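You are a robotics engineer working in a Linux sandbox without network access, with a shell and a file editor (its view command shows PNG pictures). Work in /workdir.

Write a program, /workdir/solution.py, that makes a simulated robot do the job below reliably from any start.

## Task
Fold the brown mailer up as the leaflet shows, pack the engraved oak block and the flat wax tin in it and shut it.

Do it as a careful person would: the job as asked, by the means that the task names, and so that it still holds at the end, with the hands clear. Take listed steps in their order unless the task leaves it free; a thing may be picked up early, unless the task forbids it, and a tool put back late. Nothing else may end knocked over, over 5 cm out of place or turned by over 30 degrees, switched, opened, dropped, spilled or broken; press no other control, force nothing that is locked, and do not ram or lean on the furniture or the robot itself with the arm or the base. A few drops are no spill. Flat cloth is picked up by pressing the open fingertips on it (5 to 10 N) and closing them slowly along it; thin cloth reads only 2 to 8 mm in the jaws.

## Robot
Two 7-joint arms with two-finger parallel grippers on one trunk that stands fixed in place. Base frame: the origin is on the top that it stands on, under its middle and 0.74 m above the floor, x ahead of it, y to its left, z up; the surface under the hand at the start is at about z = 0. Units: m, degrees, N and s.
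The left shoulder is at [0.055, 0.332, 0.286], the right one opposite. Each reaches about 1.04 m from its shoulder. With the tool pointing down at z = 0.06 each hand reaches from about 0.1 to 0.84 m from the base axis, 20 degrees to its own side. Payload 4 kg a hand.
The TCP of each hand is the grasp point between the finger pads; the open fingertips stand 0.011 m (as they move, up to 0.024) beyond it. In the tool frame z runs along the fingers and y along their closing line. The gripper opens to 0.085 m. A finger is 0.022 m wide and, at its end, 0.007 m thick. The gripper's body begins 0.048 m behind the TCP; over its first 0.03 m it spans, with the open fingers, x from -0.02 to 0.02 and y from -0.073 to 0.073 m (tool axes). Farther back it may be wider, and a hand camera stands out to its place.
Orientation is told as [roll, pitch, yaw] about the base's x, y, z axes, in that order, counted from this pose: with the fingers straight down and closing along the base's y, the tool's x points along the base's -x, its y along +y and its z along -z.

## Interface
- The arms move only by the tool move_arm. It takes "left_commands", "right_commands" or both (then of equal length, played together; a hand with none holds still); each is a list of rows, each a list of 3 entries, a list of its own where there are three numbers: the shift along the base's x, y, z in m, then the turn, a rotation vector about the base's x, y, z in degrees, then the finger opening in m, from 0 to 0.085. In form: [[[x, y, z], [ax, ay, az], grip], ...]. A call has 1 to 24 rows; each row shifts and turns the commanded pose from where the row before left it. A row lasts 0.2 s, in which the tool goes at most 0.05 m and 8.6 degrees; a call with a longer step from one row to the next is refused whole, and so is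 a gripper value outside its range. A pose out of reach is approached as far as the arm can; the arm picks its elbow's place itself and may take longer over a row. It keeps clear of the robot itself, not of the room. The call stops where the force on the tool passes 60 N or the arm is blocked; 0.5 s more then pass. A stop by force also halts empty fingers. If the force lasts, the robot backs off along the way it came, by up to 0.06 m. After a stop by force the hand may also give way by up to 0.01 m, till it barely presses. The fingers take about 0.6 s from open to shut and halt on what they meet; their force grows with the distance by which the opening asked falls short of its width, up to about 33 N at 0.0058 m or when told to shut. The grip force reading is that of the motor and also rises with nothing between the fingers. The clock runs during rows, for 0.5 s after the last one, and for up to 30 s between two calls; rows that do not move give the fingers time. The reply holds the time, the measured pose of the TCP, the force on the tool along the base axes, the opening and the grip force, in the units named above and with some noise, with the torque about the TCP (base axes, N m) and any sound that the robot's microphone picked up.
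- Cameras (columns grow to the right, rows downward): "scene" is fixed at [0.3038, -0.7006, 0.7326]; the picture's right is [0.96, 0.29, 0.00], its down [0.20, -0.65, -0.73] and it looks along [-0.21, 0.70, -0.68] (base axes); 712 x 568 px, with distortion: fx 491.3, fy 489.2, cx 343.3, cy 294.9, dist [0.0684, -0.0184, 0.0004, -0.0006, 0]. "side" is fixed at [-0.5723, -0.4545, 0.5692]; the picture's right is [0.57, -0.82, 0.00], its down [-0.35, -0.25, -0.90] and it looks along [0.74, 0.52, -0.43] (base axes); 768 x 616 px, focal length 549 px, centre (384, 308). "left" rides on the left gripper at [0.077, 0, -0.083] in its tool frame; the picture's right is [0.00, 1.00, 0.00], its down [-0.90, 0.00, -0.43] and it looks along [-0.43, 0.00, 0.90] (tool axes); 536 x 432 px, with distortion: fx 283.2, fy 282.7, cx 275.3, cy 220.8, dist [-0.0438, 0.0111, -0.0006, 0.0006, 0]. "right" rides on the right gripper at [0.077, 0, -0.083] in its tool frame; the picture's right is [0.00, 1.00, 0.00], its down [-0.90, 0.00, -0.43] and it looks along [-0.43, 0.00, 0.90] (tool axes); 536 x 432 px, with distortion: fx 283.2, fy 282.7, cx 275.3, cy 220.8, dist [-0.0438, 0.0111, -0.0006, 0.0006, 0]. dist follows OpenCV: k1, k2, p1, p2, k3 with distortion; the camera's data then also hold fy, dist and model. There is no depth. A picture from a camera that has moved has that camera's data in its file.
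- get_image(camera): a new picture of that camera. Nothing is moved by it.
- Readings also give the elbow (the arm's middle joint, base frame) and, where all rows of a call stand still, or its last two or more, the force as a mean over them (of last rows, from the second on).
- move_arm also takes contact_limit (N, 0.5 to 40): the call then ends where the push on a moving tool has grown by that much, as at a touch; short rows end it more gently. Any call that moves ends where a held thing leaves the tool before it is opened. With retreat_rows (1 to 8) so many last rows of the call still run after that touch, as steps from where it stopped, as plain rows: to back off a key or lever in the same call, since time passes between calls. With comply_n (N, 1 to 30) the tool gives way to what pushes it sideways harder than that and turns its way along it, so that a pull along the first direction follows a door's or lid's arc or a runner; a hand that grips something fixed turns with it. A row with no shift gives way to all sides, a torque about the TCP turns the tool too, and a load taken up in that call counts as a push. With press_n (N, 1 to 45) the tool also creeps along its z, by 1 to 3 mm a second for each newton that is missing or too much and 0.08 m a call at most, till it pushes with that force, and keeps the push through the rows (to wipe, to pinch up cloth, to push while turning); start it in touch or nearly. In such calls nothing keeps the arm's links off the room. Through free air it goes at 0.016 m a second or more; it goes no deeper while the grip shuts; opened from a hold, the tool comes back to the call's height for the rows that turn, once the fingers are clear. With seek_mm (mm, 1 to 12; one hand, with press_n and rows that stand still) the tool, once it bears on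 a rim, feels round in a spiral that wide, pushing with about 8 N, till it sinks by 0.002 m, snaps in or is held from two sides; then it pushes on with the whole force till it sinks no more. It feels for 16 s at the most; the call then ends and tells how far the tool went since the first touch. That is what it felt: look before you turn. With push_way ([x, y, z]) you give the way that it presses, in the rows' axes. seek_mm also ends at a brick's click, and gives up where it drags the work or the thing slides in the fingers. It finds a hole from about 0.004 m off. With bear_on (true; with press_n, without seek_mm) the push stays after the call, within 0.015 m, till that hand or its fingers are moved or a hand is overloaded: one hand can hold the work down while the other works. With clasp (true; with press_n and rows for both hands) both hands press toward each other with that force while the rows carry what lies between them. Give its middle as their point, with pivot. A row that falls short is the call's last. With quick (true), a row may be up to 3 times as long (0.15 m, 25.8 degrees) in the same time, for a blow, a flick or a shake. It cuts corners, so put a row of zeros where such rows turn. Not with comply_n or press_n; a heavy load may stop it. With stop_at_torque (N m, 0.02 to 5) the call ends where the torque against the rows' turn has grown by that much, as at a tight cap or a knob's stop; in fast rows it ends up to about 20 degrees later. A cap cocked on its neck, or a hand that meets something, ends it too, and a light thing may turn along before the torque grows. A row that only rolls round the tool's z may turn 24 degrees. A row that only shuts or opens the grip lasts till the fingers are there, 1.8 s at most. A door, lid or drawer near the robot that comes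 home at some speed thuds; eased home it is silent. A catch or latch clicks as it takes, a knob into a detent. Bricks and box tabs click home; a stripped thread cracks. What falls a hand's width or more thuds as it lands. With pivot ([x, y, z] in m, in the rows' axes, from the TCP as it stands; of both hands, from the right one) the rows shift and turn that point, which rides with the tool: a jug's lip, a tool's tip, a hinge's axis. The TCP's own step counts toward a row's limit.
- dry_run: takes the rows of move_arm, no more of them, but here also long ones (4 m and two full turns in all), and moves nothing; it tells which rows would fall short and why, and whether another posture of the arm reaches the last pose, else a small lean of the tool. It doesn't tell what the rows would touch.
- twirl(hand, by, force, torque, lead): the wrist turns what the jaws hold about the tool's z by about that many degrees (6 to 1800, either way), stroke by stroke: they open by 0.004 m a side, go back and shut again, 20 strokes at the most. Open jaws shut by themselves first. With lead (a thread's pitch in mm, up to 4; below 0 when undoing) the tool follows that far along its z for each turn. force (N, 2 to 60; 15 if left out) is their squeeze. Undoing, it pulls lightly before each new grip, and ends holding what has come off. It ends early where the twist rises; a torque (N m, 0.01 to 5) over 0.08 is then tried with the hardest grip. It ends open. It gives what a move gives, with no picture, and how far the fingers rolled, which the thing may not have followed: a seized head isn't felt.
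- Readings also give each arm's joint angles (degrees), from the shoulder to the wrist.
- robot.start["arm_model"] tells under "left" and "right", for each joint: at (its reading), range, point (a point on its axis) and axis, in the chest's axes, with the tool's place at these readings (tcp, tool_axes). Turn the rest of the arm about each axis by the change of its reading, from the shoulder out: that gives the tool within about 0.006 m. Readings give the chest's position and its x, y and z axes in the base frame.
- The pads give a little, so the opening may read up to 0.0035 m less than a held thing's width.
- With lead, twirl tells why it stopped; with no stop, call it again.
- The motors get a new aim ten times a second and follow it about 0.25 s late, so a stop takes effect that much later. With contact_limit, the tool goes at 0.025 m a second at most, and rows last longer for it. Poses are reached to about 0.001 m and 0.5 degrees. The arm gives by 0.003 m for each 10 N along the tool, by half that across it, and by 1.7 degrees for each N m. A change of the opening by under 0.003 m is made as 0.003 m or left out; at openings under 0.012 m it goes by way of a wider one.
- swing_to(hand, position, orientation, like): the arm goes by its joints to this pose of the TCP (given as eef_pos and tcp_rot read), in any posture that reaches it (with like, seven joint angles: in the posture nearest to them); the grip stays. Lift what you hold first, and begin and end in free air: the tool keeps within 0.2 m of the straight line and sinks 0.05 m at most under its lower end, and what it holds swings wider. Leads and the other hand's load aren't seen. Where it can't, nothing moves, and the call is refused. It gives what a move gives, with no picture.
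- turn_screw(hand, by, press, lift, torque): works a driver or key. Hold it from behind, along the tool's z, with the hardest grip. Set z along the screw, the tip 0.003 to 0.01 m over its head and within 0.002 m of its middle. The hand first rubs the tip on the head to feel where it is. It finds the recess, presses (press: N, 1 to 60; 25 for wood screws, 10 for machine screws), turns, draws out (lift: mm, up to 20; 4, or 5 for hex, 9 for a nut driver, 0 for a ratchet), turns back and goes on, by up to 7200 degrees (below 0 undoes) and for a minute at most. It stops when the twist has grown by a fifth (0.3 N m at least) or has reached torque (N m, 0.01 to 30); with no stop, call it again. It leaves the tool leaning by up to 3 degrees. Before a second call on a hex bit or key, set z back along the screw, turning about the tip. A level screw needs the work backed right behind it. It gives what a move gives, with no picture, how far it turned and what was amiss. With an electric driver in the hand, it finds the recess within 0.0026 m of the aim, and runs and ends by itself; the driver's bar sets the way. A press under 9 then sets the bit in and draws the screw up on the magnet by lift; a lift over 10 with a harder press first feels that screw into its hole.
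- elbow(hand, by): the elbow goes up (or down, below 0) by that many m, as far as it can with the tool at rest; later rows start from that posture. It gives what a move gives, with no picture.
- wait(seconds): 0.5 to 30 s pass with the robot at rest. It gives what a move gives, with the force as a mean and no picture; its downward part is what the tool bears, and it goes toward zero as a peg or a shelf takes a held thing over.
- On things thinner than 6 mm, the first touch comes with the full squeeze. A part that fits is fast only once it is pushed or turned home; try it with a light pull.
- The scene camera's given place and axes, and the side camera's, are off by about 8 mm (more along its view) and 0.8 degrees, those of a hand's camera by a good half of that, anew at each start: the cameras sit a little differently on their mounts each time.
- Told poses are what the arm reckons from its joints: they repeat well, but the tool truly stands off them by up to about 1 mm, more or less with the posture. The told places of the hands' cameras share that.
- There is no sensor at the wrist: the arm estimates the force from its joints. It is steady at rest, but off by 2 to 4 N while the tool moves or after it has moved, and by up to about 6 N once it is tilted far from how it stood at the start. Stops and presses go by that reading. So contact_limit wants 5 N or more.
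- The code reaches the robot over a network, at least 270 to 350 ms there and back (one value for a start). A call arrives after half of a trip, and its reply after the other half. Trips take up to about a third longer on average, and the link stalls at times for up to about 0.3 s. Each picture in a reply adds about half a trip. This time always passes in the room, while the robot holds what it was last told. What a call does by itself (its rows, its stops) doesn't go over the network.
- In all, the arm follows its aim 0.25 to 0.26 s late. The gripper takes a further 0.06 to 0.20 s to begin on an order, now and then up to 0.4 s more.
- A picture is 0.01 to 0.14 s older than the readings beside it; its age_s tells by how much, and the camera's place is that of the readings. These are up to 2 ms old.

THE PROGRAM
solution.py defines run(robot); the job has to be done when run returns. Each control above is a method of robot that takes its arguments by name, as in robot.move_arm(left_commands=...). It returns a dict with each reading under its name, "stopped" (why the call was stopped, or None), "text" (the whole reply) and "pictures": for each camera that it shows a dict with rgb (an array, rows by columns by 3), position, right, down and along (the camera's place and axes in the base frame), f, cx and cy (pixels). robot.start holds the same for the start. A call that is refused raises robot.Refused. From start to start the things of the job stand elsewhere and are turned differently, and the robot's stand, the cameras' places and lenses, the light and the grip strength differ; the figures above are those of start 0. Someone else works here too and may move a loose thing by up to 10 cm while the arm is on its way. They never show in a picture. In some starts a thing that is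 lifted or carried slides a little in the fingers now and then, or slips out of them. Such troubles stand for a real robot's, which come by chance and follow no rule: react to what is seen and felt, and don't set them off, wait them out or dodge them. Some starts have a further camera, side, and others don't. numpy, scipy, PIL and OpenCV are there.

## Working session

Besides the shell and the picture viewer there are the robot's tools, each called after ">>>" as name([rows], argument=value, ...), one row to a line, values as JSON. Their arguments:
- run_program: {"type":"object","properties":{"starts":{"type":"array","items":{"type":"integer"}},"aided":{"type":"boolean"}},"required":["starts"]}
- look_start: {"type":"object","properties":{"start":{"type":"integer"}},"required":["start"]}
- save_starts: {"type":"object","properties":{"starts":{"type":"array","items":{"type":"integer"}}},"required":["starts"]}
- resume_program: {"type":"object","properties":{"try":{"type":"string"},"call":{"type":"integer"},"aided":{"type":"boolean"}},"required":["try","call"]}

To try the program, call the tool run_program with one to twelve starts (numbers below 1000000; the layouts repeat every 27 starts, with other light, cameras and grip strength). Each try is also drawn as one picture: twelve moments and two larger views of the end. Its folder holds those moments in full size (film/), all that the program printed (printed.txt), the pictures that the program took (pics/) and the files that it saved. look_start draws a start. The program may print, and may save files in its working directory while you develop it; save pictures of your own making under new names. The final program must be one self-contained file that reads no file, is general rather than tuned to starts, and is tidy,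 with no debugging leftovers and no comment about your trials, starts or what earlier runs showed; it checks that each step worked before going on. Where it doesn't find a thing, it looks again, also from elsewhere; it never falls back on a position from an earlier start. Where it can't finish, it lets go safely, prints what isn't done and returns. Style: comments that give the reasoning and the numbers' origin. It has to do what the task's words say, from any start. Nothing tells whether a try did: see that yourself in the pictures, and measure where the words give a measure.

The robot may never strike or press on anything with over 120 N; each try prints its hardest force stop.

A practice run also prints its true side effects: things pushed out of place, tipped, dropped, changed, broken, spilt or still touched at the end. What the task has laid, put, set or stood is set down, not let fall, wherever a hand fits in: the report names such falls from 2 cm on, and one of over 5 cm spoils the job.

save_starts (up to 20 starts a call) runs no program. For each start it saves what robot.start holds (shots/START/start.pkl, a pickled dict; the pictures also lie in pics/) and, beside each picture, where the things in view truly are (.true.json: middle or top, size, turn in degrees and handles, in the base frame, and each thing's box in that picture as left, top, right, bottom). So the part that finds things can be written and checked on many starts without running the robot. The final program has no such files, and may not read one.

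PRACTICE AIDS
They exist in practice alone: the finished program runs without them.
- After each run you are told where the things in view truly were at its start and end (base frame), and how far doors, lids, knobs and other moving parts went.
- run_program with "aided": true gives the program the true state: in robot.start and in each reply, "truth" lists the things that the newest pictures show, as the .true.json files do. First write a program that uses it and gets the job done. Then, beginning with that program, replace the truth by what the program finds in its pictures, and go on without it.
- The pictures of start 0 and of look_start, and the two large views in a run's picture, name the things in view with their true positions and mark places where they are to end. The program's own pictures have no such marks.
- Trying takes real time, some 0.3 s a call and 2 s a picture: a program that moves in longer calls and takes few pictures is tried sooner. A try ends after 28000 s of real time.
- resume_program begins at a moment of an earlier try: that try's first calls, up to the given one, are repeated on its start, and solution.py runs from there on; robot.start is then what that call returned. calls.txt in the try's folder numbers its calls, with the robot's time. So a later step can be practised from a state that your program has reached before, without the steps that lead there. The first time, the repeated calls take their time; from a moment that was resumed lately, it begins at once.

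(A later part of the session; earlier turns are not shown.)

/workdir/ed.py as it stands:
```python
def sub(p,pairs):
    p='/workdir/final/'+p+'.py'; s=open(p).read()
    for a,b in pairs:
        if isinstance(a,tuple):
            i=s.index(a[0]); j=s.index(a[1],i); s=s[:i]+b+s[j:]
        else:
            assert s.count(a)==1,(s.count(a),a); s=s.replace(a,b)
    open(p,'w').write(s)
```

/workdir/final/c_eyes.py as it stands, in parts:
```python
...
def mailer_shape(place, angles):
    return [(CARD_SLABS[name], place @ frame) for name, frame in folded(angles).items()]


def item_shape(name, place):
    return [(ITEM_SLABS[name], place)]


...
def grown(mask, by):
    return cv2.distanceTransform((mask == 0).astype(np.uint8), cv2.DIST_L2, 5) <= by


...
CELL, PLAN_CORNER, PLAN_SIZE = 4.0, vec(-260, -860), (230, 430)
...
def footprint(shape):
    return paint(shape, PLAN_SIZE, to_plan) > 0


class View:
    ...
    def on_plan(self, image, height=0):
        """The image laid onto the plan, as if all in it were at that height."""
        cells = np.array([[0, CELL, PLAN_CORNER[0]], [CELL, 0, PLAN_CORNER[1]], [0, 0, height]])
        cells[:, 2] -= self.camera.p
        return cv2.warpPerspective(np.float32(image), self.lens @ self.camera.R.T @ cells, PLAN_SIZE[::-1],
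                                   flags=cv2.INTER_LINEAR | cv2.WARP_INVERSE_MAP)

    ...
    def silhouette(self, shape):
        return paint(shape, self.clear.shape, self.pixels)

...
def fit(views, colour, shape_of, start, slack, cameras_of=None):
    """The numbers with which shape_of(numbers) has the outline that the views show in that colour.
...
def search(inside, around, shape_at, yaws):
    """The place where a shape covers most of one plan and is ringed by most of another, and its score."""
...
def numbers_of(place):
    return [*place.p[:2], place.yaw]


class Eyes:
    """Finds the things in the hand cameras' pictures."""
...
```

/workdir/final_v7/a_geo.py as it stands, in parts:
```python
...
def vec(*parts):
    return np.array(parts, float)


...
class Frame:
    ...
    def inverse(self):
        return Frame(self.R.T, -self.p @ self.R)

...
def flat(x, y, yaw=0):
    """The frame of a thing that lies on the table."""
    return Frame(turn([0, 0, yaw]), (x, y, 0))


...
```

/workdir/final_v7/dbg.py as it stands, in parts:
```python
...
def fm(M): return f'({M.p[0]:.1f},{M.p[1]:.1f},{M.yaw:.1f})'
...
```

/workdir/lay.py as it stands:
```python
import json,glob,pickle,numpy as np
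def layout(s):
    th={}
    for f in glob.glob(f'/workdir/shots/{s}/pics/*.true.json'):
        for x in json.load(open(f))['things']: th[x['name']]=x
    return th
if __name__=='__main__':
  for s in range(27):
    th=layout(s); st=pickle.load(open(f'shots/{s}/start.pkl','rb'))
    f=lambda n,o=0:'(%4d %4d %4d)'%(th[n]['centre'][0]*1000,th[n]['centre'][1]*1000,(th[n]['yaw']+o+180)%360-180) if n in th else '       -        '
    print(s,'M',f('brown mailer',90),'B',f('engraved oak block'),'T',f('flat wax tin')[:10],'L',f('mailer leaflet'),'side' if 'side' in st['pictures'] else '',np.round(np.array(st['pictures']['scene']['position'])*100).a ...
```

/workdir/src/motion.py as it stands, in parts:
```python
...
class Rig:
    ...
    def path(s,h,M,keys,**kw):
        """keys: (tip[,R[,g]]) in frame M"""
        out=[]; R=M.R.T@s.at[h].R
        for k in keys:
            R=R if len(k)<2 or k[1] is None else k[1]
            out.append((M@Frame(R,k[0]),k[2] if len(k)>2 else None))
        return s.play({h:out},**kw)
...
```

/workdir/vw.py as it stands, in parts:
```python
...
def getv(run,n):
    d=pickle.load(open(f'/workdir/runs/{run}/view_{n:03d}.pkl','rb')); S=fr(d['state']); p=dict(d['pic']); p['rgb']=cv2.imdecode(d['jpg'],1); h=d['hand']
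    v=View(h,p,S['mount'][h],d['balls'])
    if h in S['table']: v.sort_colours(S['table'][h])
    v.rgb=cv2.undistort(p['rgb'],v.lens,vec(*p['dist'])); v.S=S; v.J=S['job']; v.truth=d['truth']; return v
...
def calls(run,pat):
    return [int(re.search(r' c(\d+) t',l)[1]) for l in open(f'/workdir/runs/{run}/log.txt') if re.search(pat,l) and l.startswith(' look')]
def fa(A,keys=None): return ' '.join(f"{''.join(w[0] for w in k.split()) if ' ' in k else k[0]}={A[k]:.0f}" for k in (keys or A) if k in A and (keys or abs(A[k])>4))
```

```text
truly, at the end (base frame, m): brown mailer middle [0.21, 0.018, 0.002], turned -90.0 degrees; engraved oak block middle [0.218, -0.006, 0.013], turned -180.0 degrees; brown mailer inside top [0.214, 0.018, 0.003], turned -90.0 degrees; flat wax tin middle [0.204, 0.059, 0.013], turned 29.0 degrees; brown mailer left wall top middle [0.21, 0.119, 0.068], turned to 91.6 degrees (shut 90.0, open 0.0); brown mailer right wall top middle [0.211, -0.082, 0.069], turned to 87.3 degrees (shut 90.0, open 0.0); brown mailer left back ear middle [0.243, 0.119, 0.033], turned to 89.6 degrees (shut 90.0, open 0.0); brown mailer left lid wing middle [0.21, 0.111, 0.043], turned to 89.1 degrees (shut 90.0, open 0.0); brown mailer left outer wall middle [0.21, 0.122, 0.035], turned to 89.6 degrees (shut 90.0, open 0.0); brown mailer left inner wall middle [0.21, 0.115, 0.035], turned to 87.7 degrees (shut 90.0, open 0.0); brown mailer right back ear middle [0.244, -0.082, 0.033], turned to 89.6 degrees (shut 90.0, open 0.0); brown mailer left front ear middle [0.175, 0.118, 0.034], turned to 89.5 degrees (shut 90.0, open 0.0); brown mailer right lid wing middle [0.211, -0.074, 0.043], turned to 89.1 degrees (shut 90.0, open 0.0); brown mailer right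 outer wall middle [0.211, -0.085, 0.035], turned to 89.6 degrees (shut 90.0, open 0.0); brown mailer right inner wall middle [0.211, -0.078, 0.036], turned to 92.1 degrees (shut 90.0, open 0.0); brown mailer lid middle [0.211, 0.018, 0.068], turned to 89.5 degrees (shut 90.0, open 0.0)
truly, parts that move: brown mailer right front ear turns from 90 (shut) to 0 (open) degrees: -0 at the start, -0 to 145.7 on the way, 89.5 at the end; brown mailer front wall turns from 90 (shut) to 0 (open) degrees: 0 at the start, 0 to 129.5 on the way, 89.3 at the end; brown mailer right outer wall turns from 90 (shut) to 0 (open) degrees: 0 at the start, -1.3 to 90.4 on the way, 89.6 at the end; brown mailer right wall top turns from 90 (shut) to 0 (open) degrees: 0 at the start, 0 to 88.8 on the way, 87.3 at the end; brown mailer right inner wall turns from 90 (shut) to 0 (open) degrees: 0 at the start, 0 to 110.2 on the way, 92.1 at the end; brown mailer left front ear turns from 90 (shut) to 0 (open) degrees: -0 at the start, -0 to 141.4 on the way, 89.5 at the end; brown mailer right back ear turns from 90 (shut) to 0 (open) degrees: 0 at the start, -77.7 to 145.4 on the way, 89.6 at the end; brown mailer left outer wall turns from 90 (shut) to 0 (open) degrees: 0 at the start, 0 to 90.4 on the way, 89.6 at the end
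DONE

start 29: the program ran to its end; ended at 1256 s after 456 calls; force stops 0; side effects: none; picture: runs/092_start29/film.png
truly, at the start (base frame, m): brown mailer middle [0.188, 0.133, 0.002], turned -83.0 degrees; engraved oak block middle [0.115, 0.637, 0.01], turned -56.0 degrees; brown mailer inside top [0.192, 0.134, 0.003], turned -83.0 degrees; flat wax tin middle [0.15, -0.185, 0.01], turned -171.0 degrees; brown mailer right lid wing middle [0.39, 0.04, 0.002], turned to 0.0 degrees (shut 90.0, open 0.0); brown mailer right back ear middle [0.296, 0.018, 0.002], turned to 0.0 degrees (shut 90.0, open 0.0); brown mailer lid middle [0.375, 0.156, 0.002], turned to -0.0 degrees (shut 90.0, open 0.0); brown mailer back wall middle [0.282, 0.145, 0.002], turned to -0.0 degrees (shut 90.0, open 0.0); brown mailer tuck flap middle [0.464, 0.167, 0.002], turned to -0.0 degrees (shut 90.0, open 0.0); brown mailer right outer wall middle [0.204, -0.003, 0.002], turned to 0.0 degrees (shut 90.0, open 0.0); brown mailer right wall top middle [0.209, -0.039, 0.002], turned to 0.0 degrees (shut 90.0, open 0.0); mailer leaflet middle [0.432, -0.22, 0.133], turned -98.0 degrees; brown mailer right inner wall middle [0.213, -0.075, 0.002], turned to 0.0 degrees (shut 90.0, open 0.0); brown mailer left lid wing middle [0.361, 0.273, 0.002], turned to 0.0 degrees (shut 90.0, open 0.0); brown mailer left back ear middle [0.265, 0.271, 0.002], turned to 0.0 degrees (shut 90.0, open 0.0); brown mailer right front ear middle [0.11, -0.005, 0.002], turned to -0.0 degrees (shut 90.0, open 0.0)
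truly, at the end (base frame, m): brown mailer middle [0.207, 0.019, 0.002], turned -89.0 degrees; engraved oak block middle [0.215, -0.006, 0.013], turned 1.0 degrees; brown mailer inside top [0.211, 0.019, 0.003], turned -89.0 degrees; flat wax tin middle [0.204, 0.059, 0.013], turned 57.0 degrees; mailer leaflet middle [0.432, -0.22, 0.133], turned -98.0 degrees; brown mailer left wall top middle [0.205, 0.119, 0.069], turned to 89.7 degrees (shut 90.0, open 0.0); brown mailer right wall top middle [0.208, -0.081, 0.069], turned to 88.5 degrees (shut 90.0, open 0.0); brown mailer left lid wing middle [0.205, 0.111, 0.043], turned to 89.1 degrees (shut 90.0, open 0.0); brown mailer left outer wall middle [0.205, 0.122, 0.035], turned to 89.6 degrees (shut 90.0, open 0.0); brown mailer left inner wall middle [0.206, 0.115, 0.036], turned to 89.6 degrees (shut 90.0, open 0.0); brown mailer right back ear middle [0.242, -0.081, 0.033], turned to 89.6 degrees (shut 90.0, open 0.0); brown mailer right lid wing middle [0.208, -0.074, 0.043], turned to 89.1 degrees (shut 90.0, open 0.0); brown mailer left front ear middle [0.171, 0.118, 0.034], turned to 89.5 degrees (shut 90.0, open 0.0); brown mailer right outer wall middle [0.208, -0.085, 0.035], turned to 89.6 degrees (shut 90.0, open 0.0); brown mailer right inner wall middle [0.208, -0.078, 0.036], turned to 90.9 degrees (shut 90.0, open 0.0); brown mailer lid middle [0.207, 0.019, 0.068], turned to 89.1 degrees (shut 90.0, open 0.0)
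truly, parts that move: brown mailer right lid wing turns from 90 (shut) to 0 (open) degrees: 0 at the start, -0.2 to 103.2 on the way, 89.1 at the end; brown mailer right back ear turns from 90 (shut) to 0 (open) degrees: 0 at the start, -77.3 to 144.2 on the way, 89.6 at the end; brown mailer lid turns from 90 (shut) to 0 (open) degrees: -0 at the start, -87.3 to 104.5 on the way, 89.1 at the end; brown mailer back wall turns from 90 (shut) to 0 (open) degrees: -0 at the start, -0.8 to 162 on the way, 91 at the end; brown mailer tuck flap turns from 90 (shut) to 0 (open) degrees: -0 at the start, -0 to 112 on the way, 90.6 at the end; brown mailer right outer wall turns from 90 (shut) to 0 (open) degrees: 0 at the start, -0.4 to 90.4 on the way, 89.6 at the end; brown mailer right wall top turns from 90 (shut) to 0 (open) degrees: 0 at the start, 0 to 93.6 on the way, 88.5 at the end; brown mailer right inner wall turns from 90 (shut) to 0 (open) degrees: 0 at the start, 0 to 108.9 on the way, 90.9 at the end
DONE

start 60: the program ran to its end; ended at 1523 s after 532 calls; force stops 0; side effects: none; picture: runs/092_start60/film.png
truly, at the start (base frame, m): brown mailer middle [0.116, 0.157, 0.002], turned -90.0 degrees; engraved oak block middle [0.272, 0.565, 0.01], turned -87.0 degrees; brown mailer inside top [0.12, 0.157, 0.003], turned -90.0 degrees; flat wax tin middle [0.156, -0.213, 0.01], turned -157.0 degrees; brown mailer right lid wing middle [0.305, 0.041, 0.002], turned to 0.0 degrees (shut 90.0, open 0.0); mailer leaflet middle [0.428, -0.216, 0.133], turned -95.0 degrees; brown mailer tuck flap middle [0.394, 0.158, 0.002], turned to -0.0 degrees (shut 90.0, open 0.0); brown mailer lid middle [0.304, 0.158, 0.002], turned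 to -0.0 degrees (shut 90.0, open 0.0); brown mailer right back ear middle [0.21, 0.03, 0.002], turned to 0.0 degrees (shut 90.0, open 0.0); brown mailer left lid wing middle [0.305, 0.275, 0.002], turned to 0.0 degrees (shut 90.0, open 0.0); brown mailer back wall middle [0.211, 0.157, 0.002], turned to -0.0 degrees (shut 90.0, open 0.0); brown mailer right outer wall middle [0.116, 0.02, 0.002], turned to 0.0 degrees (shut 90.0, open 0.0); brown mailer right wall top middle [0.116, -0.017, 0.002], turned to 0.0 degrees (shut 90.0, open 0.0); brown mailer left back ear middle [0.209, 0.285, 0.002], turned to 0.0 degrees (shut 90.0, open 0.0); brown mailer right inner wall middle [0.116, -0.053, 0.002], turned to 0.0 degrees (shut 90.0, open 0.0); brown mailer left inner wall middle [0.115, 0.367, 0.002], turned to 0.0 degrees (shut 90.0, open 0.0)
truly, at the end (base frame, m): brown mailer middle [0.211, 0.02, 0.002], turned -89.0 degrees; engraved oak block middle [0.22, -0.009, 0.013], turned -179.0 degrees; brown mailer inside top [0.215, 0.02, 0.003], turned -89.0 degrees; flat wax tin middle [0.209, 0.059, 0.013], turned 156.0 degrees; mailer leaflet middle [0.431, -0.22, 0.133], turned -96.0 degrees; brown mailer left wall top middle [0.209, 0.12, 0.069], turned to 89.5 degrees (shut 90.0, open 0.0); brown mailer right wall top middle [0.213, -0.08, 0.069], turned to 87.9 degrees (shut 90.0, open 0.0); brown mailer left back ear middle [0.243, 0.121, 0.033], turned to 89.6 degrees (shut 90.0, open 0.0); brown mailer left lid wing middle [0.209, 0.112, 0.043], turned to 89.1 degrees (shut 90.0, open 0.0); brown mailer left outer wall middle [0.209, 0.124, 0.035], turned to 89.6 degrees (shut 90.0, open 0.0); brown mailer left inner wall middle [0.209, 0.116, 0.036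], turned to 89.9 degrees (shut 90.0, open 0.0); brown mailer right back ear middle [0.246, -0.079, 0.033], turned to 89.6 degrees (shut 90.0, open 0.0); brown mailer left front ear middle [0.175, 0.12, 0.034], turned to 89.5 degrees (shut 90.0, open 0.0); brown mailer right lid wing middle [0.212, -0.072, 0.043], turned to 89.1 degrees (shut 90.0, open 0.0); brown mailer right outer wall middle [0.213, -0.083, 0.035], turned to 89.6 degrees (shut 90.0, open 0.0); brown mailer right inner wall middle [0.213, -0.076, 0.036], turned to 91.4 degrees (shut 90.0, open 0.0)
truly, parts that move: brown mailer right lid wing turns from 90 (shut) to 0 (open) degrees: 0 at the start, -0.4 to 105.7 on the way, 89.1 at the end; brown mailer tuck flap turns from 90 (shut) to 0 (open) degrees: -0 at the start, -0 to 107.8 on the way, 90.2 at the end; brown mailer lid turns from 90 (shut) to 0 (open) degrees: -0 at the start, -87 to 104.6 on the way, 89.5 at the end; brown mailer right back ear turns from 90 (shut) to 0 (open) degrees: 0 at the start, -77.5 to 144.7 on the way, 89.6 at the end; brown mailer left lid wing turns from 90 (shut) to 0 (open) degrees: 0 at the start, -1.2 to 103.9 on the way, 89.1 at the end; brown mailer back wall turns from 90 (shut) to 0 (open) degrees: -0 at the start, -0.8 to 161.9 on the way, 91.1 at the end; brown mailer right outer wall turns from 90 (shut) to 0 (open) degrees: 0 at the start, -1.3 to 90.4 on the way, 89.6 at the end; brown mailer right wall top turns from 90 (shut) to 0 (open) degrees: 0 at the start, 0 to 92.1 on the way, 87.9 at the end
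Trying to pack the block: the block is not in the fingers.
Trying to pack the tin: the tin is not in the fingers.
DONE

start 32: the program ran to its end; ended at 1265 s after 454 calls; force stops 0; side effects: none; picture: runs/092_start32/film.png
truly, at the start (base frame, m): brown mailer middle [0.173, -0.08, 0.002], turned 88.0 degrees; engraved oak block middle [0.209, -0.435, 0.01], turned -59.0 degrees; brown mailer inside top [0.169, -0.08, 0.003], turned 88.0 degrees; flat wax tin middle [0.084, 0.156, 0.01], turned 90.0 degrees; brown mailer front wall middle [0.268, -0.083, 0.002], turned to 0.0 degrees (shut 90.0, open 0.0); brown mailer right front ear middle [0.271, 0.044, 0.002], turned to -0.0 degrees (shut 90.0, open 0.0); brown mailer left front ear middle [0.263, -0.211, 0.002], turned to -0.0 degrees (shut 90.0, open 0.0); brown mailer right outer wall middle [0.177, 0.057, 0.002], turned to 0.0 degrees (shut 90.0, open 0.0); brown mailer left outer wall middle [0.17, -0.217, 0.002], turned to 0.0 degrees (shut 90.0, open 0.0); brown mailer right wall top middle [0.178, 0.093, 0.002], turned to 0.0 degrees (shut 90.0, open 0.0); brown mailer left wall top middle [0.169, -0.254, 0.002], turned to 0.0 degrees (shut 90.0, open 0.0); brown mailer right inner wall middle [0.179, 0.13, 0.002], turned to 0.0 degrees (shut 90.0, open 0.0); brown mailer back wall middle [0.078, -0.078, 0.002], turned to -0.0 degrees (shut 90.0, open 0.0); brown mailer left inner wall middle [0.167, -0.29, 0.002], turned to 0.0 degrees (shut 90.0, open 0.0)
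truly, at the end (base frame, m): brown mailer middle [0.206, 0.021, 0.002], turned -89.0 degrees; engraved oak block middle [0.215, -0.009, 0.013], turned -180.0 degrees; brown mailer inside top [0.21, 0.021, 0.003], turned -89.0 degrees; flat wax tin middle [0.2, 0.056, 0.013], turned -44.0 degrees; brown mailer left wall top middle [0.205, 0.121, 0.069], turned to 89.4 degrees (shut 90.0, open 0.0); brown mailer right wall top middle [0.207, -0.08, 0.069], turned to 87.1 degrees (shut 90.0, open 0.0); brown mailer left back ear middle [0.239, 0.121, 0.033], turned to 89.6 degrees (shut 90.0, open 0.0); brown mailer left lid wing middle [0.205, 0.113, 0.043], turned to 89.1 degrees (shut 90.0, open 0.0); brown mailer left outer wall middle [0.205, 0.124, 0.035], turned to 89.6 degrees (shut 90.0, open 0.0); brown mailer left inner wall middle [0.205, 0.117, 0.036], turned to 90.0 degrees (shut 90.0, open 0.0); brown mailer right back ear middle [0.241, -0.079, 0.033], turned to 89.6 degrees (shut 90.0, open 0.0); brown mailer left front ear middle [0.171, 0.12, 0.034], turned to 89.5 degrees (shut 90.0, open 0.0); brown mailer right lid wing middle [0.207, -0.072, 0.043], turned to 89.1 degrees (shut 90.0, open 0.0); brown mailer right outer wall middle [0.207, -0.083, 0.035], turned to 89.6 degrees (shut 90.0, open 0.0); brown mailer right inner wall middle [0.207, -0.076, 0.036], turned to 92.3 degrees (shut 90.0, open 0.0); brown mailer lid middle [0.207, 0.021, 0.068], turned to 89.3 degrees (shut 90.0, open 0.0)
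truly, parts that move: brown mailer front wall turns from 90 (shut) to 0 (open) degrees: 0 at the start, 0 to 129 on the way, 89.3 at the end; brown mailer right front ear turns from 90 (shut) to 0 (open) degrees: -0 at the start, -0 to 145.5 on the way, 89.5 at the end; brown mailer left front ear turns from 90 (shut) to 0 (open) degrees: -0 at the start, -0 to 146.7 on the way, 89.5 at the end; brown mailer right outer wall turns from 90 (shut) to 0 (open) degrees: 0 at the start, -1.1 to 90.4 on the way, 89.6 at the end; brown mailer left outer wall turns from 90 (shut) to 0 (open) degrees: 0 at the start, 0 to 90.4 on the way, 89.6 at the end; brown mailer right wall top turns from 90 (shut) to 0 (open) degrees: 0 at the start, 0 to 90.5 on the way, 87.1 at the end; brown mailer left wall top turns from 90 (shut) to 0 (open) degrees: 0 at the start, 0 to 98.5 on the way, 89.4 at the end; brown mailer right inner wall turns from 90 (shut) to 0 (open) degrees: 0 at the start, 0 to 109.8 on the way, 92.3 at the end
DONE
```

```bash
cd /workdir; for r in 28 35 64 60; do echo "--- $r"; grep -B6 -A5 "trouble" runs/092_start$r/log.txt | cut -c1-140; done; for r in runs/092_*; do echo $r $(sed -n '/== 7/,/== 9/p' $r/log.txt | grep -c "force {") $(awk '/== 7/{a=$(NF-2)} /== 8/{b=$(NF-2)} /== 9/{c=$(NF-2)} END{print b-a,c-b}' $r/log.txt); done; grep -h "force {" runs/092_*/log.txt | cut -c1-120 | tail -20
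```

```text
--- 28
   call 286 move_arm: stopped in row 4 (left hand): the held thing left the tool; the commanded pose is now the measured one []
   call 291 move_arm: None ['heard: click, click']
== 9 pack the block call 294 t 816.9
 >carry c297 (222.0,20.0,0.0)
  item block c307 (274.1,485.7,134.6) | true [273. 484.  10.] -45.0
   call 311 move_arm: stopped in row 21 (left hand): the held thing left the tool; the commanded pose is now the measured one []
!! trouble at call 312 
 look  0s [lid=-36|lid=-40] c318 t889 (223.3,19.0,-0.0) lid=-36 | err(1.3,0.1,-0.0) true lbe=90 lo=90 lt=92 li=88 lfe=90
  item block c335 (232.5,260.3,4.4) | true [231. 259.  10.] -175.0
  item block c340 (231.0,257.0,4.7) | true [231. 259.  10.] -175.0
 look l 0s  c345 t985 (221.0,17.1,-0.2) lid=-38 | err(-0.8,-1.9,-0.2) true 
   call 347 move_arm: stopped in row 23 (right hand): the force on the tool changed by as much as was asked; the commanded pose now  []
--- 35
  item tin c17 (241.8,-148.5,-0.2) | true [ 242. -147.   10.] -178.0
 found c17 t56 (200.2,115.6,-27.4)  | err(0.1,-1.5,-0.4) true 
== 1 move the block and the tin out of the way call 17 t 56.2
 >park c17 block
  item block c22 (172.2,421.7,47.8) | true [173. 425.  10.] -132.0
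   call 26 move_arm: stopped in row 6 (left hand): the held thing left the tool; the commanded pose is now the measured one []
!! trouble at call 27 
 look  0s  c33 t100 (199.0,115.2,-27.5)  | err(-0.8,-2.6,-0.5) true 
  item block c50 (180.5,432.1,48.8) | true [181. 433.  10.] -132.0
 >park c50 block
  item block c55 (179.3,429.0,48.3) | true [181. 433.  10.] -132.0
   call 61 move_arm: stopped in row 9 (left hand): the force on the tool changed by as much as was asked; the commanded pose now li []
--- 64
== 1 move the block and the tin out of the way call 17 t 59.2
 >park c17 block
  item block c22 (194.7,-449.4,170.3) | true [ 194. -449.   10.] -10.0
   call 28 move_arm: stopped in row 9 (right hand): the force on the tool changed by as much as was asked; the commanded pose now l []
 >park c33 tin
  item tin c38 (152.2,206.4,0.6) | true [151. 205.  10.] -43.0
!! trouble at call 41 
 look  0s  c48 t142 (206.0,-93.1,153.0)  | err(-0.6,-1.4,-0.0) true 
  item tin c65 (235.3,242.6,0.3) | true [234. 241.  10.] -32.0
 >park c65 tin
  item tin c70 (234.2,242.2,0.5) | true [234. 241.  10.] -32.0
   call 78 move_arm: stopped in row 9 (right hand): the force on the tool changed by as much as was asked; the commanded pose now l []
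--- 60
 look l 0s  c255 t725 (232.0,-65.7,-0.0) lid=-40 | err(-1.4,-2.1,-0.0) true 
   call 269 move_arm: stopped in row 4 (left hand): the held thing left the tool; the commanded pose is now the measured one []
   call 272 move_arm: None ['heard: click, click']
== 9 pack the block call 277 t 771.6
 >carry c280 (222.0,20.0,0.0)
  item block c290 (275.5,563.1,93.5) | true [272. 565.  10.] -87.0
!! trouble at call 293 
 look  0s [lid=-36|lid=-40] c299 t820 (224.6,20.2,-0.3) lid=-36 | err(1.6,-2.2,-0.3) true lbe=90 lo=90 lt=91 li=88 lfe=90
  item block c316 (225.7,486.9,98.1) | true [224. 487.  10.] -82.0
 >park c318 block
  item block c321 (225.6,487.2,97.8) | true [224. 487.  10.] -82.0
   call 327 move_arm: stopped in row 9 (left hand): the force on the tool changed by as much as was asked; the commanded pose now li []
  item block c336 (272.3,484.8,90.5) | true [271. 484.  10.] -90.0
 look r 0s  c341 t965 (225.3,20.3,-0.4) lid=-37 | err(2.5,-1.9,-0.4) true 
   call 343 move_arm: stopped in row 23 (left hand): the force on the tool changed by as much as was asked; the commanded pose now l []
== 10 pack the tin call 348 t 990.4
  item tin c352 (160.1,567.1,-0.1) | true [159. 568.  10.] -157.0
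   call 356 move_arm: stopped in row 22 (left hand): the held thing left the tool; the commanded pose is now the measured one []
!! trouble at call 357 
 look  0s [lid=-36|lid=-40] c363 t1043 (229.4,20.4,-0.1) lid=-36 | err(2.4,-1.5,-0.1) true 
  item tin c380 (236.2,245.8,-1.5) | true [234. 247.  10.] 110.0
  item tin c385 (235.1,245.5,-0.1) | true [234. 247.  10.] 110.0
 look l 0s  c390 t1133 (231.0,21.5,0.6) lid=-37 | err(3.8,-0.5,0.6) true 
   call 392 move_arm: stopped in row 21 (right hand): the force on the tool changed by as much as was asked; the commanded pose now  []
runs/092_start28 0 27 40
runs/092_start29 0 27 40
runs/092_start31 0 26 40
runs/092_start32 0 27 39
runs/092_start35 0 27 40
runs/092_start47 0 27 40
runs/092_start49 0 27 40
runs/092_start53 0 26 40
runs/092_start60 0 27 40
runs/092_start64 0 26 40
runs/092_start66 0 27 41
runs/092_start75 0 26 40
   call 147 force {'left': array([22.8, 15.5, 20.7]), 'right': array([-12.5,  -9.3,   2. ])}
   call 149 force {'left': array([18.4, 12.4, 28.6]), 'right': array([-12.8,  -9.4,   4.8])}
   call 151 force {'left': array([19.1,  9. , 33.2]), 'right': array([-12.9,  -9.3,   3.8])}
   call 58 force {'left': array([0.5, 1.4, 0.7]), 'right': array([-2.7,  0.9, 32.5])}
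   call 62 force {'left': array([ 0.1, -1. ,  1.3]), 'right': array([-2.8,  1. , 32.9])}
   call 63 force {'left': array([-0.7,  0.5,  3.8]), 'right': array([-2.8,  1. , 32.8])}
   call 64 force {'left': array([ 2.6, -0.9,  2.4]), 'right': array([-2.6,  1. , 32.7])}
   call 65 force {'left': array([ 2.7, -0.6,  2.2]), 'right': array([-2.7,  0.9, 32.9])}
   call 66 force {'left': array([ 4.8, -1.3,  1.7]), 'right': array([-2.7,  1. , 32.8])}
   call 67 force {'left': array([ 6.7, -1.3,  1.2]), 'right': array([-2.7,  1. , 32.8])}
   call 68 force {'left': array([11.4, -0.9,  1.2]), 'right': array([-3. ,  1.1, 32.8])}
   call 69 force {'left': array([10.8, -0.7,  1.6]), 'right': array([-3. ,  0.9, 32.8])}
   call 70 force {'left': array([ 4. , -1.1, -0.8]), 'right': array([-3. ,  0.9, 33.3])}
   call 71 force {'left': array([3.1, 0.5, 4.4]), 'right': array([-3.2,  1. , 32.7])}
   call 72 force {'left': array([2.7, 0.5, 4.1]), 'right': array([-3.1,  0.7, 33. ])}
   call 73 force {'left': array([-0.6, -0.6, -0.8]), 'right': array([-3. ,  0.7, 32.7])}
   call 75 force {'left': array([0.4, 0.2, 0.4]), 'right': array([-2.9,  0.7, 32.9])}
   call 162 force {'left': array([23.4, 13.2, 22.4]), 'right': array([-16.8,  -8.6,   1.3])}
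   call 164 force {'left': array([19.8, 10.7, 29.7]), 'right': array([-16.8,  -9.2,   2.2])}
   call 166 force {'left': array([19.8,  9.4, 36.6]), 'right': array([-16.9,  -9. ,   2.1])}
```

```bash
cd /workdir; sed -n 308,313p runs/092_start28/calls.txt; echo; sed -n 341,348p runs/092_start28/calls.txt; echo; sed -n 353,358p runs/092_start60/calls.txt; echo;  sed -n 23,28p runs/092_start35/calls.txt; cat sim.py | head -60
```

```text
308 851.9 s move_arm
309 854.5 s move_arm
310 856.6 s move_arm
311 861.7 s move_arm
312 867.1 s move_arm
313 871.6 s move_arm

341 974.7 s move_arm
342 977.3 s move_arm
343 979.3 s move_arm
344 984.6 s move_arm
345 984.9 s get_image
346 986.4 s move_arm
347 991.9 s move_arm
348 993.2 s move_arm

353 1005.2 s move_arm
354 1007.9 s move_arm
355 1009.8 s move_arm
356 1014.9 s move_arm
357 1019.8 s move_arm
358 1024.2 s move_arm

23 77.2 s move_arm
24 79.9 s move_arm
25 81.9 s move_arm
26 83.6 s move_arm
27 87.5 s move_arm
28 92.0 s move_arm
"""offline: kinematic fake with perfect perception"""
import sys,time,pickle; sys.path.insert(0,'/workdir')
from lay import layout
for f in('a_geo','b_arms','c_eyes','d_plan','e_job','dbg'): exec(open(f'/workdir/final/{f}.py').read())
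class Fake:
    class Refused(Exception): pass
    def __init__(s,n):
        s.start=dict(pickle.load(open(f'/workdir/shots/{n}/start.pkl','rb'))); s.start['text']=''; s.r=dict(s.start); s.job=None; s.bad={}; s.t=0; s.leaf=None; s.step=''
    def pose(s,h): return Frame(Rotation.from_euler('xyz',s.r[h+'_tcp_rot'],degrees=True).as_matrix()@DOWN,vec(*s.r[h+'_eef_pos'])*1000)
    def put(s,h,T):
        s.r[h+'_tcp_rot']=Rotation.from_matrix(T.R@DOWN).as_euler('xyz',degrees=True); s.r[h+'_eef_pos']=T.p/1000
        tip=T.backed(-TIP); s.r[h+'_elbow']=arm_balls(h,tip)[-1,:3]/1000
        g=s.g.get(h,85); B=arm_balls(h,tip,g); o=OTHER[h]; span=np.linalg.norm(from_shoulder(h,tip))
        m={'near':span-250,'far':715-span,'trunk':gap(B,TRUNK),'other':gap(B,arm_balls(o,s.pose(o).backed(-TIP),s.g.get(o,85)))-5,'wall':505-(B[:,0]+B[:,3]).max()}
        for i,x in enumerate(vec(175,126,175,175,175,117,175)-abs(posture(h,tip))): m['j%d'%(i+1)]=x
        if s.leaf:
            q=s.leaf.inverse()(B[:,:3]); k=(abs(q[:,0])<210+B[:,3]*.7)&(q[:,2]<265+B[:,3])
            if k.any(): m['leaf']=((-96+.5*q[k,2]-q[k,1])*.894-B[k,3]).min()
        for k,x in m.items():
            key=(s.step,h[0],k)
            if x<0 and x<s.bad.get(key,(0,))[0]: s.bad[key]=(round(x),np.round(tip.p))
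    g={}
    def done(s,txt=''): s.r['stopped']=txt or None; s.r['text']=''; return dict(s.r)
    def move_arm(s,contact_limit=None,**kw):
        n=len(next(iter(kw.values()))); s.t+=.2*n+.9
        for i in range(n):
            for k,rows in kw.items():
                h=k[:-9]; d,rv,g=rows[i]; assert np.linalg.norm(d)<=.05 and np.linalg.norm(rv)<=8.6,(d,rv)
                T=s.pose(h); s.g={**s.g,h:g*1000}; T=Frame(turn(rv)@T.R,T.p+vec(*d)*1000); s.put(h,T)
                s.r[h+'_grip_width']=g or (s.w/1000)
                if contact_limit in(7,) and T.backed(-TIP).p[2]<2: return s.done(f'stopped in row {i+1}')
        return s.done()
    w=3
    def swing_to(s,hand,position,orientation,like):
        s.t+=2.6; s.put(hand,Frame(Rotation.from_euler('xyz',orientation,degrees=True).as_matrix()@DOWN,vec(*position)*1000)); return s.done()
    def wait(s,seconds): s.t+=seconds+.4; s.done(); s.r['text']='heard: click'; return dict(s.r)
def sim(n,verbose=False,jit=0):
    th=layout(n); M=Truth(None).take(list(th.values())); rb=Fake(n); job=Job(rb); rng=np.random.default_rng(jit)
    at=lambda x:flat(x['centre'][0]*1000,x['centre'][1]*1000,x['yaw'])
    if jit: M=flat(*(M.p[:2]+rng.uniform(-40,40,2)),M.yaw+rng.uniform(-10,10))
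    if 'mailer leaflet' in th: rb.leaf=at(th['mailer leaflet'])
    log=[]; truth={'block':at(th['engraved oak block']),'tin':at(th['flat wax tin'])}
    def find():
        job.box=M; job.items=dict(truth)
        X,Y=np.meshgrid(*(PLAN_CORNER[i]+CELL*np.arange(PLAN_SIZE[i]) for i in(0,1)),indexing='ij')
        if abs(M.yaw)<90:
            job.table=(X>-60)&(X<480)&((Y<400)&(Y>-780) if M.p[1]<0 else (Y<720)&(Y>-440))
            if rb.leaf: q=rb.leaf.inverse()(np.stack([X,Y,X*0],-1)); job.table&=~((abs(q[...,0])<210)&(q[...,1]>-96))
            else: job.table&=~((X>330)&(Y<-30))
        else: job.table=(X>-50)&(X<300+(Y+430)*.07)&((Y<500)&(Y>-700) if M.p[1]<0 else (Y<780)&(Y>-430))
        job.table&=(np.hypot(X,Y)>60)&(np.hypot(X-60,abs(Y)-330)>60); job.rest()
    job.find_things=find; job.eyes.view=lambda h:None; job.eyes.follow_mailer=lambda v,p,a,l:(p,a)
    job.eyes.find_item=lambda name,v,m:job.items[name] or truth[name]
    def choose(v,ch,b=None):
        for o in ch:
            if len(o)==23: job.angles.update(lid=54)
            if 'back' in o[0] and 'tuck' in o[0]: job.angles['tuck']=0
            elif len(o)>100 and 'tuck' in o[0]: job.angles.update({'lid':44 if rb.step.startswith('lower') and job.box.p[0]<216 else 90 if rb.step.startswith('tuck') else 0,'tuck':90 if rb.step.startswith('tuck') else 50})
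    job.choose=choose; job.feel_edge=lambda *a:None
    tr=job.transfer
```

```bash
cd /workdir; cat > /tmp/p4.py <<'E'
import sys; sys.path.insert(0,'/workdir')
from ed import sub
sub('c_eyes',[
("self.warmth, self.greenness = red - blue, green - (red + blue) / 2","self.light, self.warmth, self.greenness = green, red - blue, green - (red + blue) / 2"),
("""        return flat(*fit(views, colour, lambda n: item_shape(name, flat(*n)), numbers_of(place), vec(20, 20, 20)))
""","""        return flat(*fit(views, colour, lambda n: item_shape(name, flat(*n)), numbers_of(place), vec(20, 20, 20)))

    @staticmethod
    def find_inside(name, views, mailer):
        \"\"\"Where an item lies in the open box, or None. The tin is green, and the oak half as light
        again as the box's floor. The tin's yaw is given as the diagonal on which fingers fit in.\"\"\"
        floor, walls = mailer[:1], mailer[1:]
        total, seen = np.zeros(PLAN_SIZE), np.zeros(PLAN_SIZE)
        for view in views:
            clear = view.on_plan(view.clear & ~grown(view.silhouette(walls), 2), 22) * footprint(floor) > 0.99
            if clear.any():
                plan = view.on_plan(view.light if name == 'block' else view.masks['green'], 22)
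                total, seen = total + clear * (plan - plan[clear].mean()), seen + clear
        plan = total / np.maximum(seen, 1)
        yaws = floor[0][1].yaw + (np.arange(-90, 90, 4) if name == 'block' else vec(45))
        place, score = search(plan, -plan, lambda at: item_shape(name, at), yaws)
        return place, score
""")])
E
python3 /tmp/p4.py; cat > /tmp/v5.py <<'E'
import sys; sys.path.insert(0,'/workdir')
from vw import *
def test(run,ns,tag):
    vs=[getv(run,n) for n in ns]; v=vs[-1]; M=mailer_shape(v.J['box'],v.J['angles']); out=f'{tag:12} {run} {ns[-1]} n{len(ns)}'
    for name in('block','tin'):
        p,s=Eyes.find_inside(name,vs,M); q=v.J['box'].inverse()@p; out+=f' | {name} {s:.2f} {fm(q)}'
    print(out)
def have(run,a,b): return [n for n in range(a,b+1) if glob.glob(f'/workdir/runs/{run}/view_{n:03d}.pkl')]
test('092_start28',have('092_start28',319,335),'empty')
test('092_start60',have('092_start60',300,316),'empty')
test('092_start60',have('092_start60',364,380),'block')
for run in sorted(glob.glob('/workdir/runs/092_*')):
    run=run.split('/')[-1]; L=open(f'/workdir/runs/{run}/log.txt').read()
    for a,b,tag in(('== 9','== 10','empty'),('== 10','== 11','block'),('== 11','== 12','both')):
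        ns=[int(x) for x in re.findall(r'look.*? c(\d+) t',L[L.index(a):L.index(b)])]
        n=ns[-1] if tag!='both' else ns[0]
        test(run,have(run,n-1,n),tag)
E
python3 /tmp/v5.py | sort
```

```text
block        092_start28 362 n1 | block 0.17 (71.1,-24.8,10.0) | tin 0.02 (-32.9,-21.2,45.0)
block        092_start29 315 n1 | block 0.22 (5.8,-1.0,82.0) | tin 0.00 (-486.0,-878.9,45.0)
block        092_start31 330 n1 | block 0.24 (7.1,-9.8,-82.0) | tin 0.00 (-483.0,-876.6,45.0)
block        092_start32 313 n1 | block 0.15 (55.8,-24.1,14.0) | tin 0.04 (-24.2,-32.0,45.0)
block        092_start35 365 n1 | block 0.18 (66.3,-24.2,14.0) | tin 0.00 (-33.7,-24.4,45.0)
block        092_start47 315 n1 | block 0.26 (9.4,-5.1,86.0) | tin 0.00 (-482.0,-881.4,45.0)
block        092_start49 297 n1 | block 0.28 (-3.5,-2.3,-90.0) | tin 0.00 (-479.4,-878.4,45.0)
block        092_start53 312 n1 | block 0.16 (67.0,-22.2,14.0) | tin 0.04 (-37.0,-22.7,45.0)
block        092_start60 380 n8 | block 0.22 (-1.4,-0.4,86.0) | tin 0.00 (-488.6,-880.9,45.0)
block        092_start60 390 n1 | block 0.19 (14.6,-28.4,-2.0) | tin 0.00 (-488.6,-880.9,45.0)
block        092_start64 347 n1 | block 0.14 (72.5,-18.6,14.0) | tin 0.01 (-31.5,-22.8,45.0)
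block        092_start66 330 n1 | block 0.16 (59.5,-34.0,2.0) | tin 0.00 (-36.5,-25.9,45.0)
block        092_start75 343 n1 | block 0.14 (64.4,-18.0,14.0) | tin 0.05 (-35.6,-18.0,45.0)
both         092_start28 373 n2 | block 0.28 (16.1,-31.7,2.0) | tin 0.86 (0.1,36.3,45.0)
both         092_start29 326 n2 | block 0.35 (18.6,-24.8,2.0) | tin 0.86 (-1.1,39.3,45.0)
both         092_start31 341 n2 | block 0.31 (18.9,-29.4,2.0) | tin 0.87 (-0.5,38.8,45.0)
both         092_start32 324 n2 | block 0.31 (19.6,-32.0,2.0) | tin 0.88 (-4.3,36.1,45.0)
both         092_start35 376 n2 | block 0.42 (19.0,-28.8,2.0) | tin 0.88 (-4.7,35.4,45.0)
both         092_start47 326 n2 | block 0.43 (16.8,-28.6,2.0) | tin 0.88 (-3.2,35.4,45.0)
both         092_start49 308 n2 | block 0.27 (-4.9,-53.9,82.0) | tin 0.87 (-4.4,38.1,45.0)
both         092_start53 323 n2 | block 0.29 (19.4,-27.6,2.0) | tin 0.87 (-4.4,36.5,45.0)
both         092_start60 402 n2 | block 0.27 (16.7,-29.6,2.0) | tin 0.85 (-2.7,38.6,45.0)
both         092_start64 358 n2 | block 0.29 (-0.1,-2.4,-86.0) | tin 0.88 (0.0,37.6,45.0)
both         092_start66 341 n2 | block 0.43 (17.2,-27.7,2.0) | tin 0.88 (-6.8,36.3,45.0)
both         092_start75 354 n2 | block 0.28 (16.4,-26.1,2.0) | tin 0.87 (-3.6,37.9,45.0)
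empty        092_start28 335 n8 | block 0.17 (-3.3,-3.0,-90.0) | tin 0.00 (-483.2,-879.1,45.0)
empty        092_start28 345 n1 | block 0.09 (8.7,5.0,82.0) | tin 0.00 (-483.2,-879.1,45.0)
empty        092_start29 299 n1 | block 0.15 (10.0,16.0,-86.0) | tin 0.00 (-482.0,-880.0,45.0)
empty        092_start31 313 n1 | block 0.22 (10.0,20.0,-86.0) | tin 0.00 (-482.0,-880.0,45.0)
empty        092_start32 296 n1 | block 0.22 (6.0,0.0,-90.0) | tin 0.00 (-482.0,-880.0,45.0)
empty        092_start35 348 n1 | block 0.16 (18.0,8.0,70.0) | tin 0.00 (-482.0,-880.0,45.0)
empty        092_start47 298 n1 | block 0.17 (18.0,8.0,70.0) | tin 0.00 (-482.0,-880.0,45.0)
empty        092_start49 280 n1 | block 0.21 (2.0,16.0,-90.0) | tin 0.00 (-482.0,-880.0,45.0)
empty        092_start53 296 n1 | block 0.19 (2.0,12.0,-90.0) | tin 0.00 (-482.0,-880.0,45.0)
empty        092_start60 316 n8 | block 0.16 (-0.6,-4.2,-90.0) | tin 0.00 (-480.7,-882.4,45.0)
empty        092_start60 341 n1 | block 0.14 (11.3,15.8,-86.0) | tin 0.00 (-480.7,-882.4,45.0)
empty        092_start64 330 n1 | block 0.19 (2.0,0.0,-90.0) | tin 0.00 (-482.0,-880.0,45.0)
empty        092_start66 313 n1 | block 0.15 (14.0,8.0,70.0) | tin 0.00 (-482.0,-880.0,45.0)
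empty        092_start75 326 n1 | block 0.20 (2.0,0.0,86.0) | tin 0.00 (-482.0,-880.0,45.0)
```

```bash
cd /workdir; cat > /tmp/v6.py <<'E'
import sys; sys.path.insert(0,'/workdir')
from vw import *
def have(run,a,b): return [n for n in range(a,b+1) if glob.glob(f'/workdir/runs/{run}/view_{n:03d}.pkl')]
def tile(run,n):
    v=getv(run,n); B=v.J['box']; M=mailer_shape(B,v.J['angles'])
    A=np.c_[B.R[:,1],B.R[:,0],B((-75,-110,22))-v.camera.p]
    H=v.lens@v.camera.R.T@A
    w=lambda im:cv2.warpPerspective(im,H,(220,150),flags=cv2.INTER_LINEAR|cv2.WARP_INVERSE_MAP)
    im=w(v.rgb[...,::-1].copy()); m=w(np.float32(v.clear&~grown(v.silhouette(M[1:]),2)))>.99; im[~m]//=2
    cv2.putText(im,f'{run[-2:]}:{n}',(2,12),0,.4,(0,255,255)); return im
T=[tile('092_start60',n) for n in have('092_start60',364,380)]+[tile('092_start28',n) for n in have('092_start28',319,335)]
T+=[tile(*x) for x in(('092_start28',362),('092_start29',315),('092_start31',330),('092_start49',307),('092_start49',308),('092_start64',357),('092_start64',358),('092_start32',296))]
cv2.imwrite('/workdir/v/inbox.png',cv2.resize(np.vstack([np.hstack(T[i:i+4]) for i in range(0,24,4)]),None,fx=1.3,fy=1.3))
E
python3 /tmp/v6.py
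```

```text
(no output)
```

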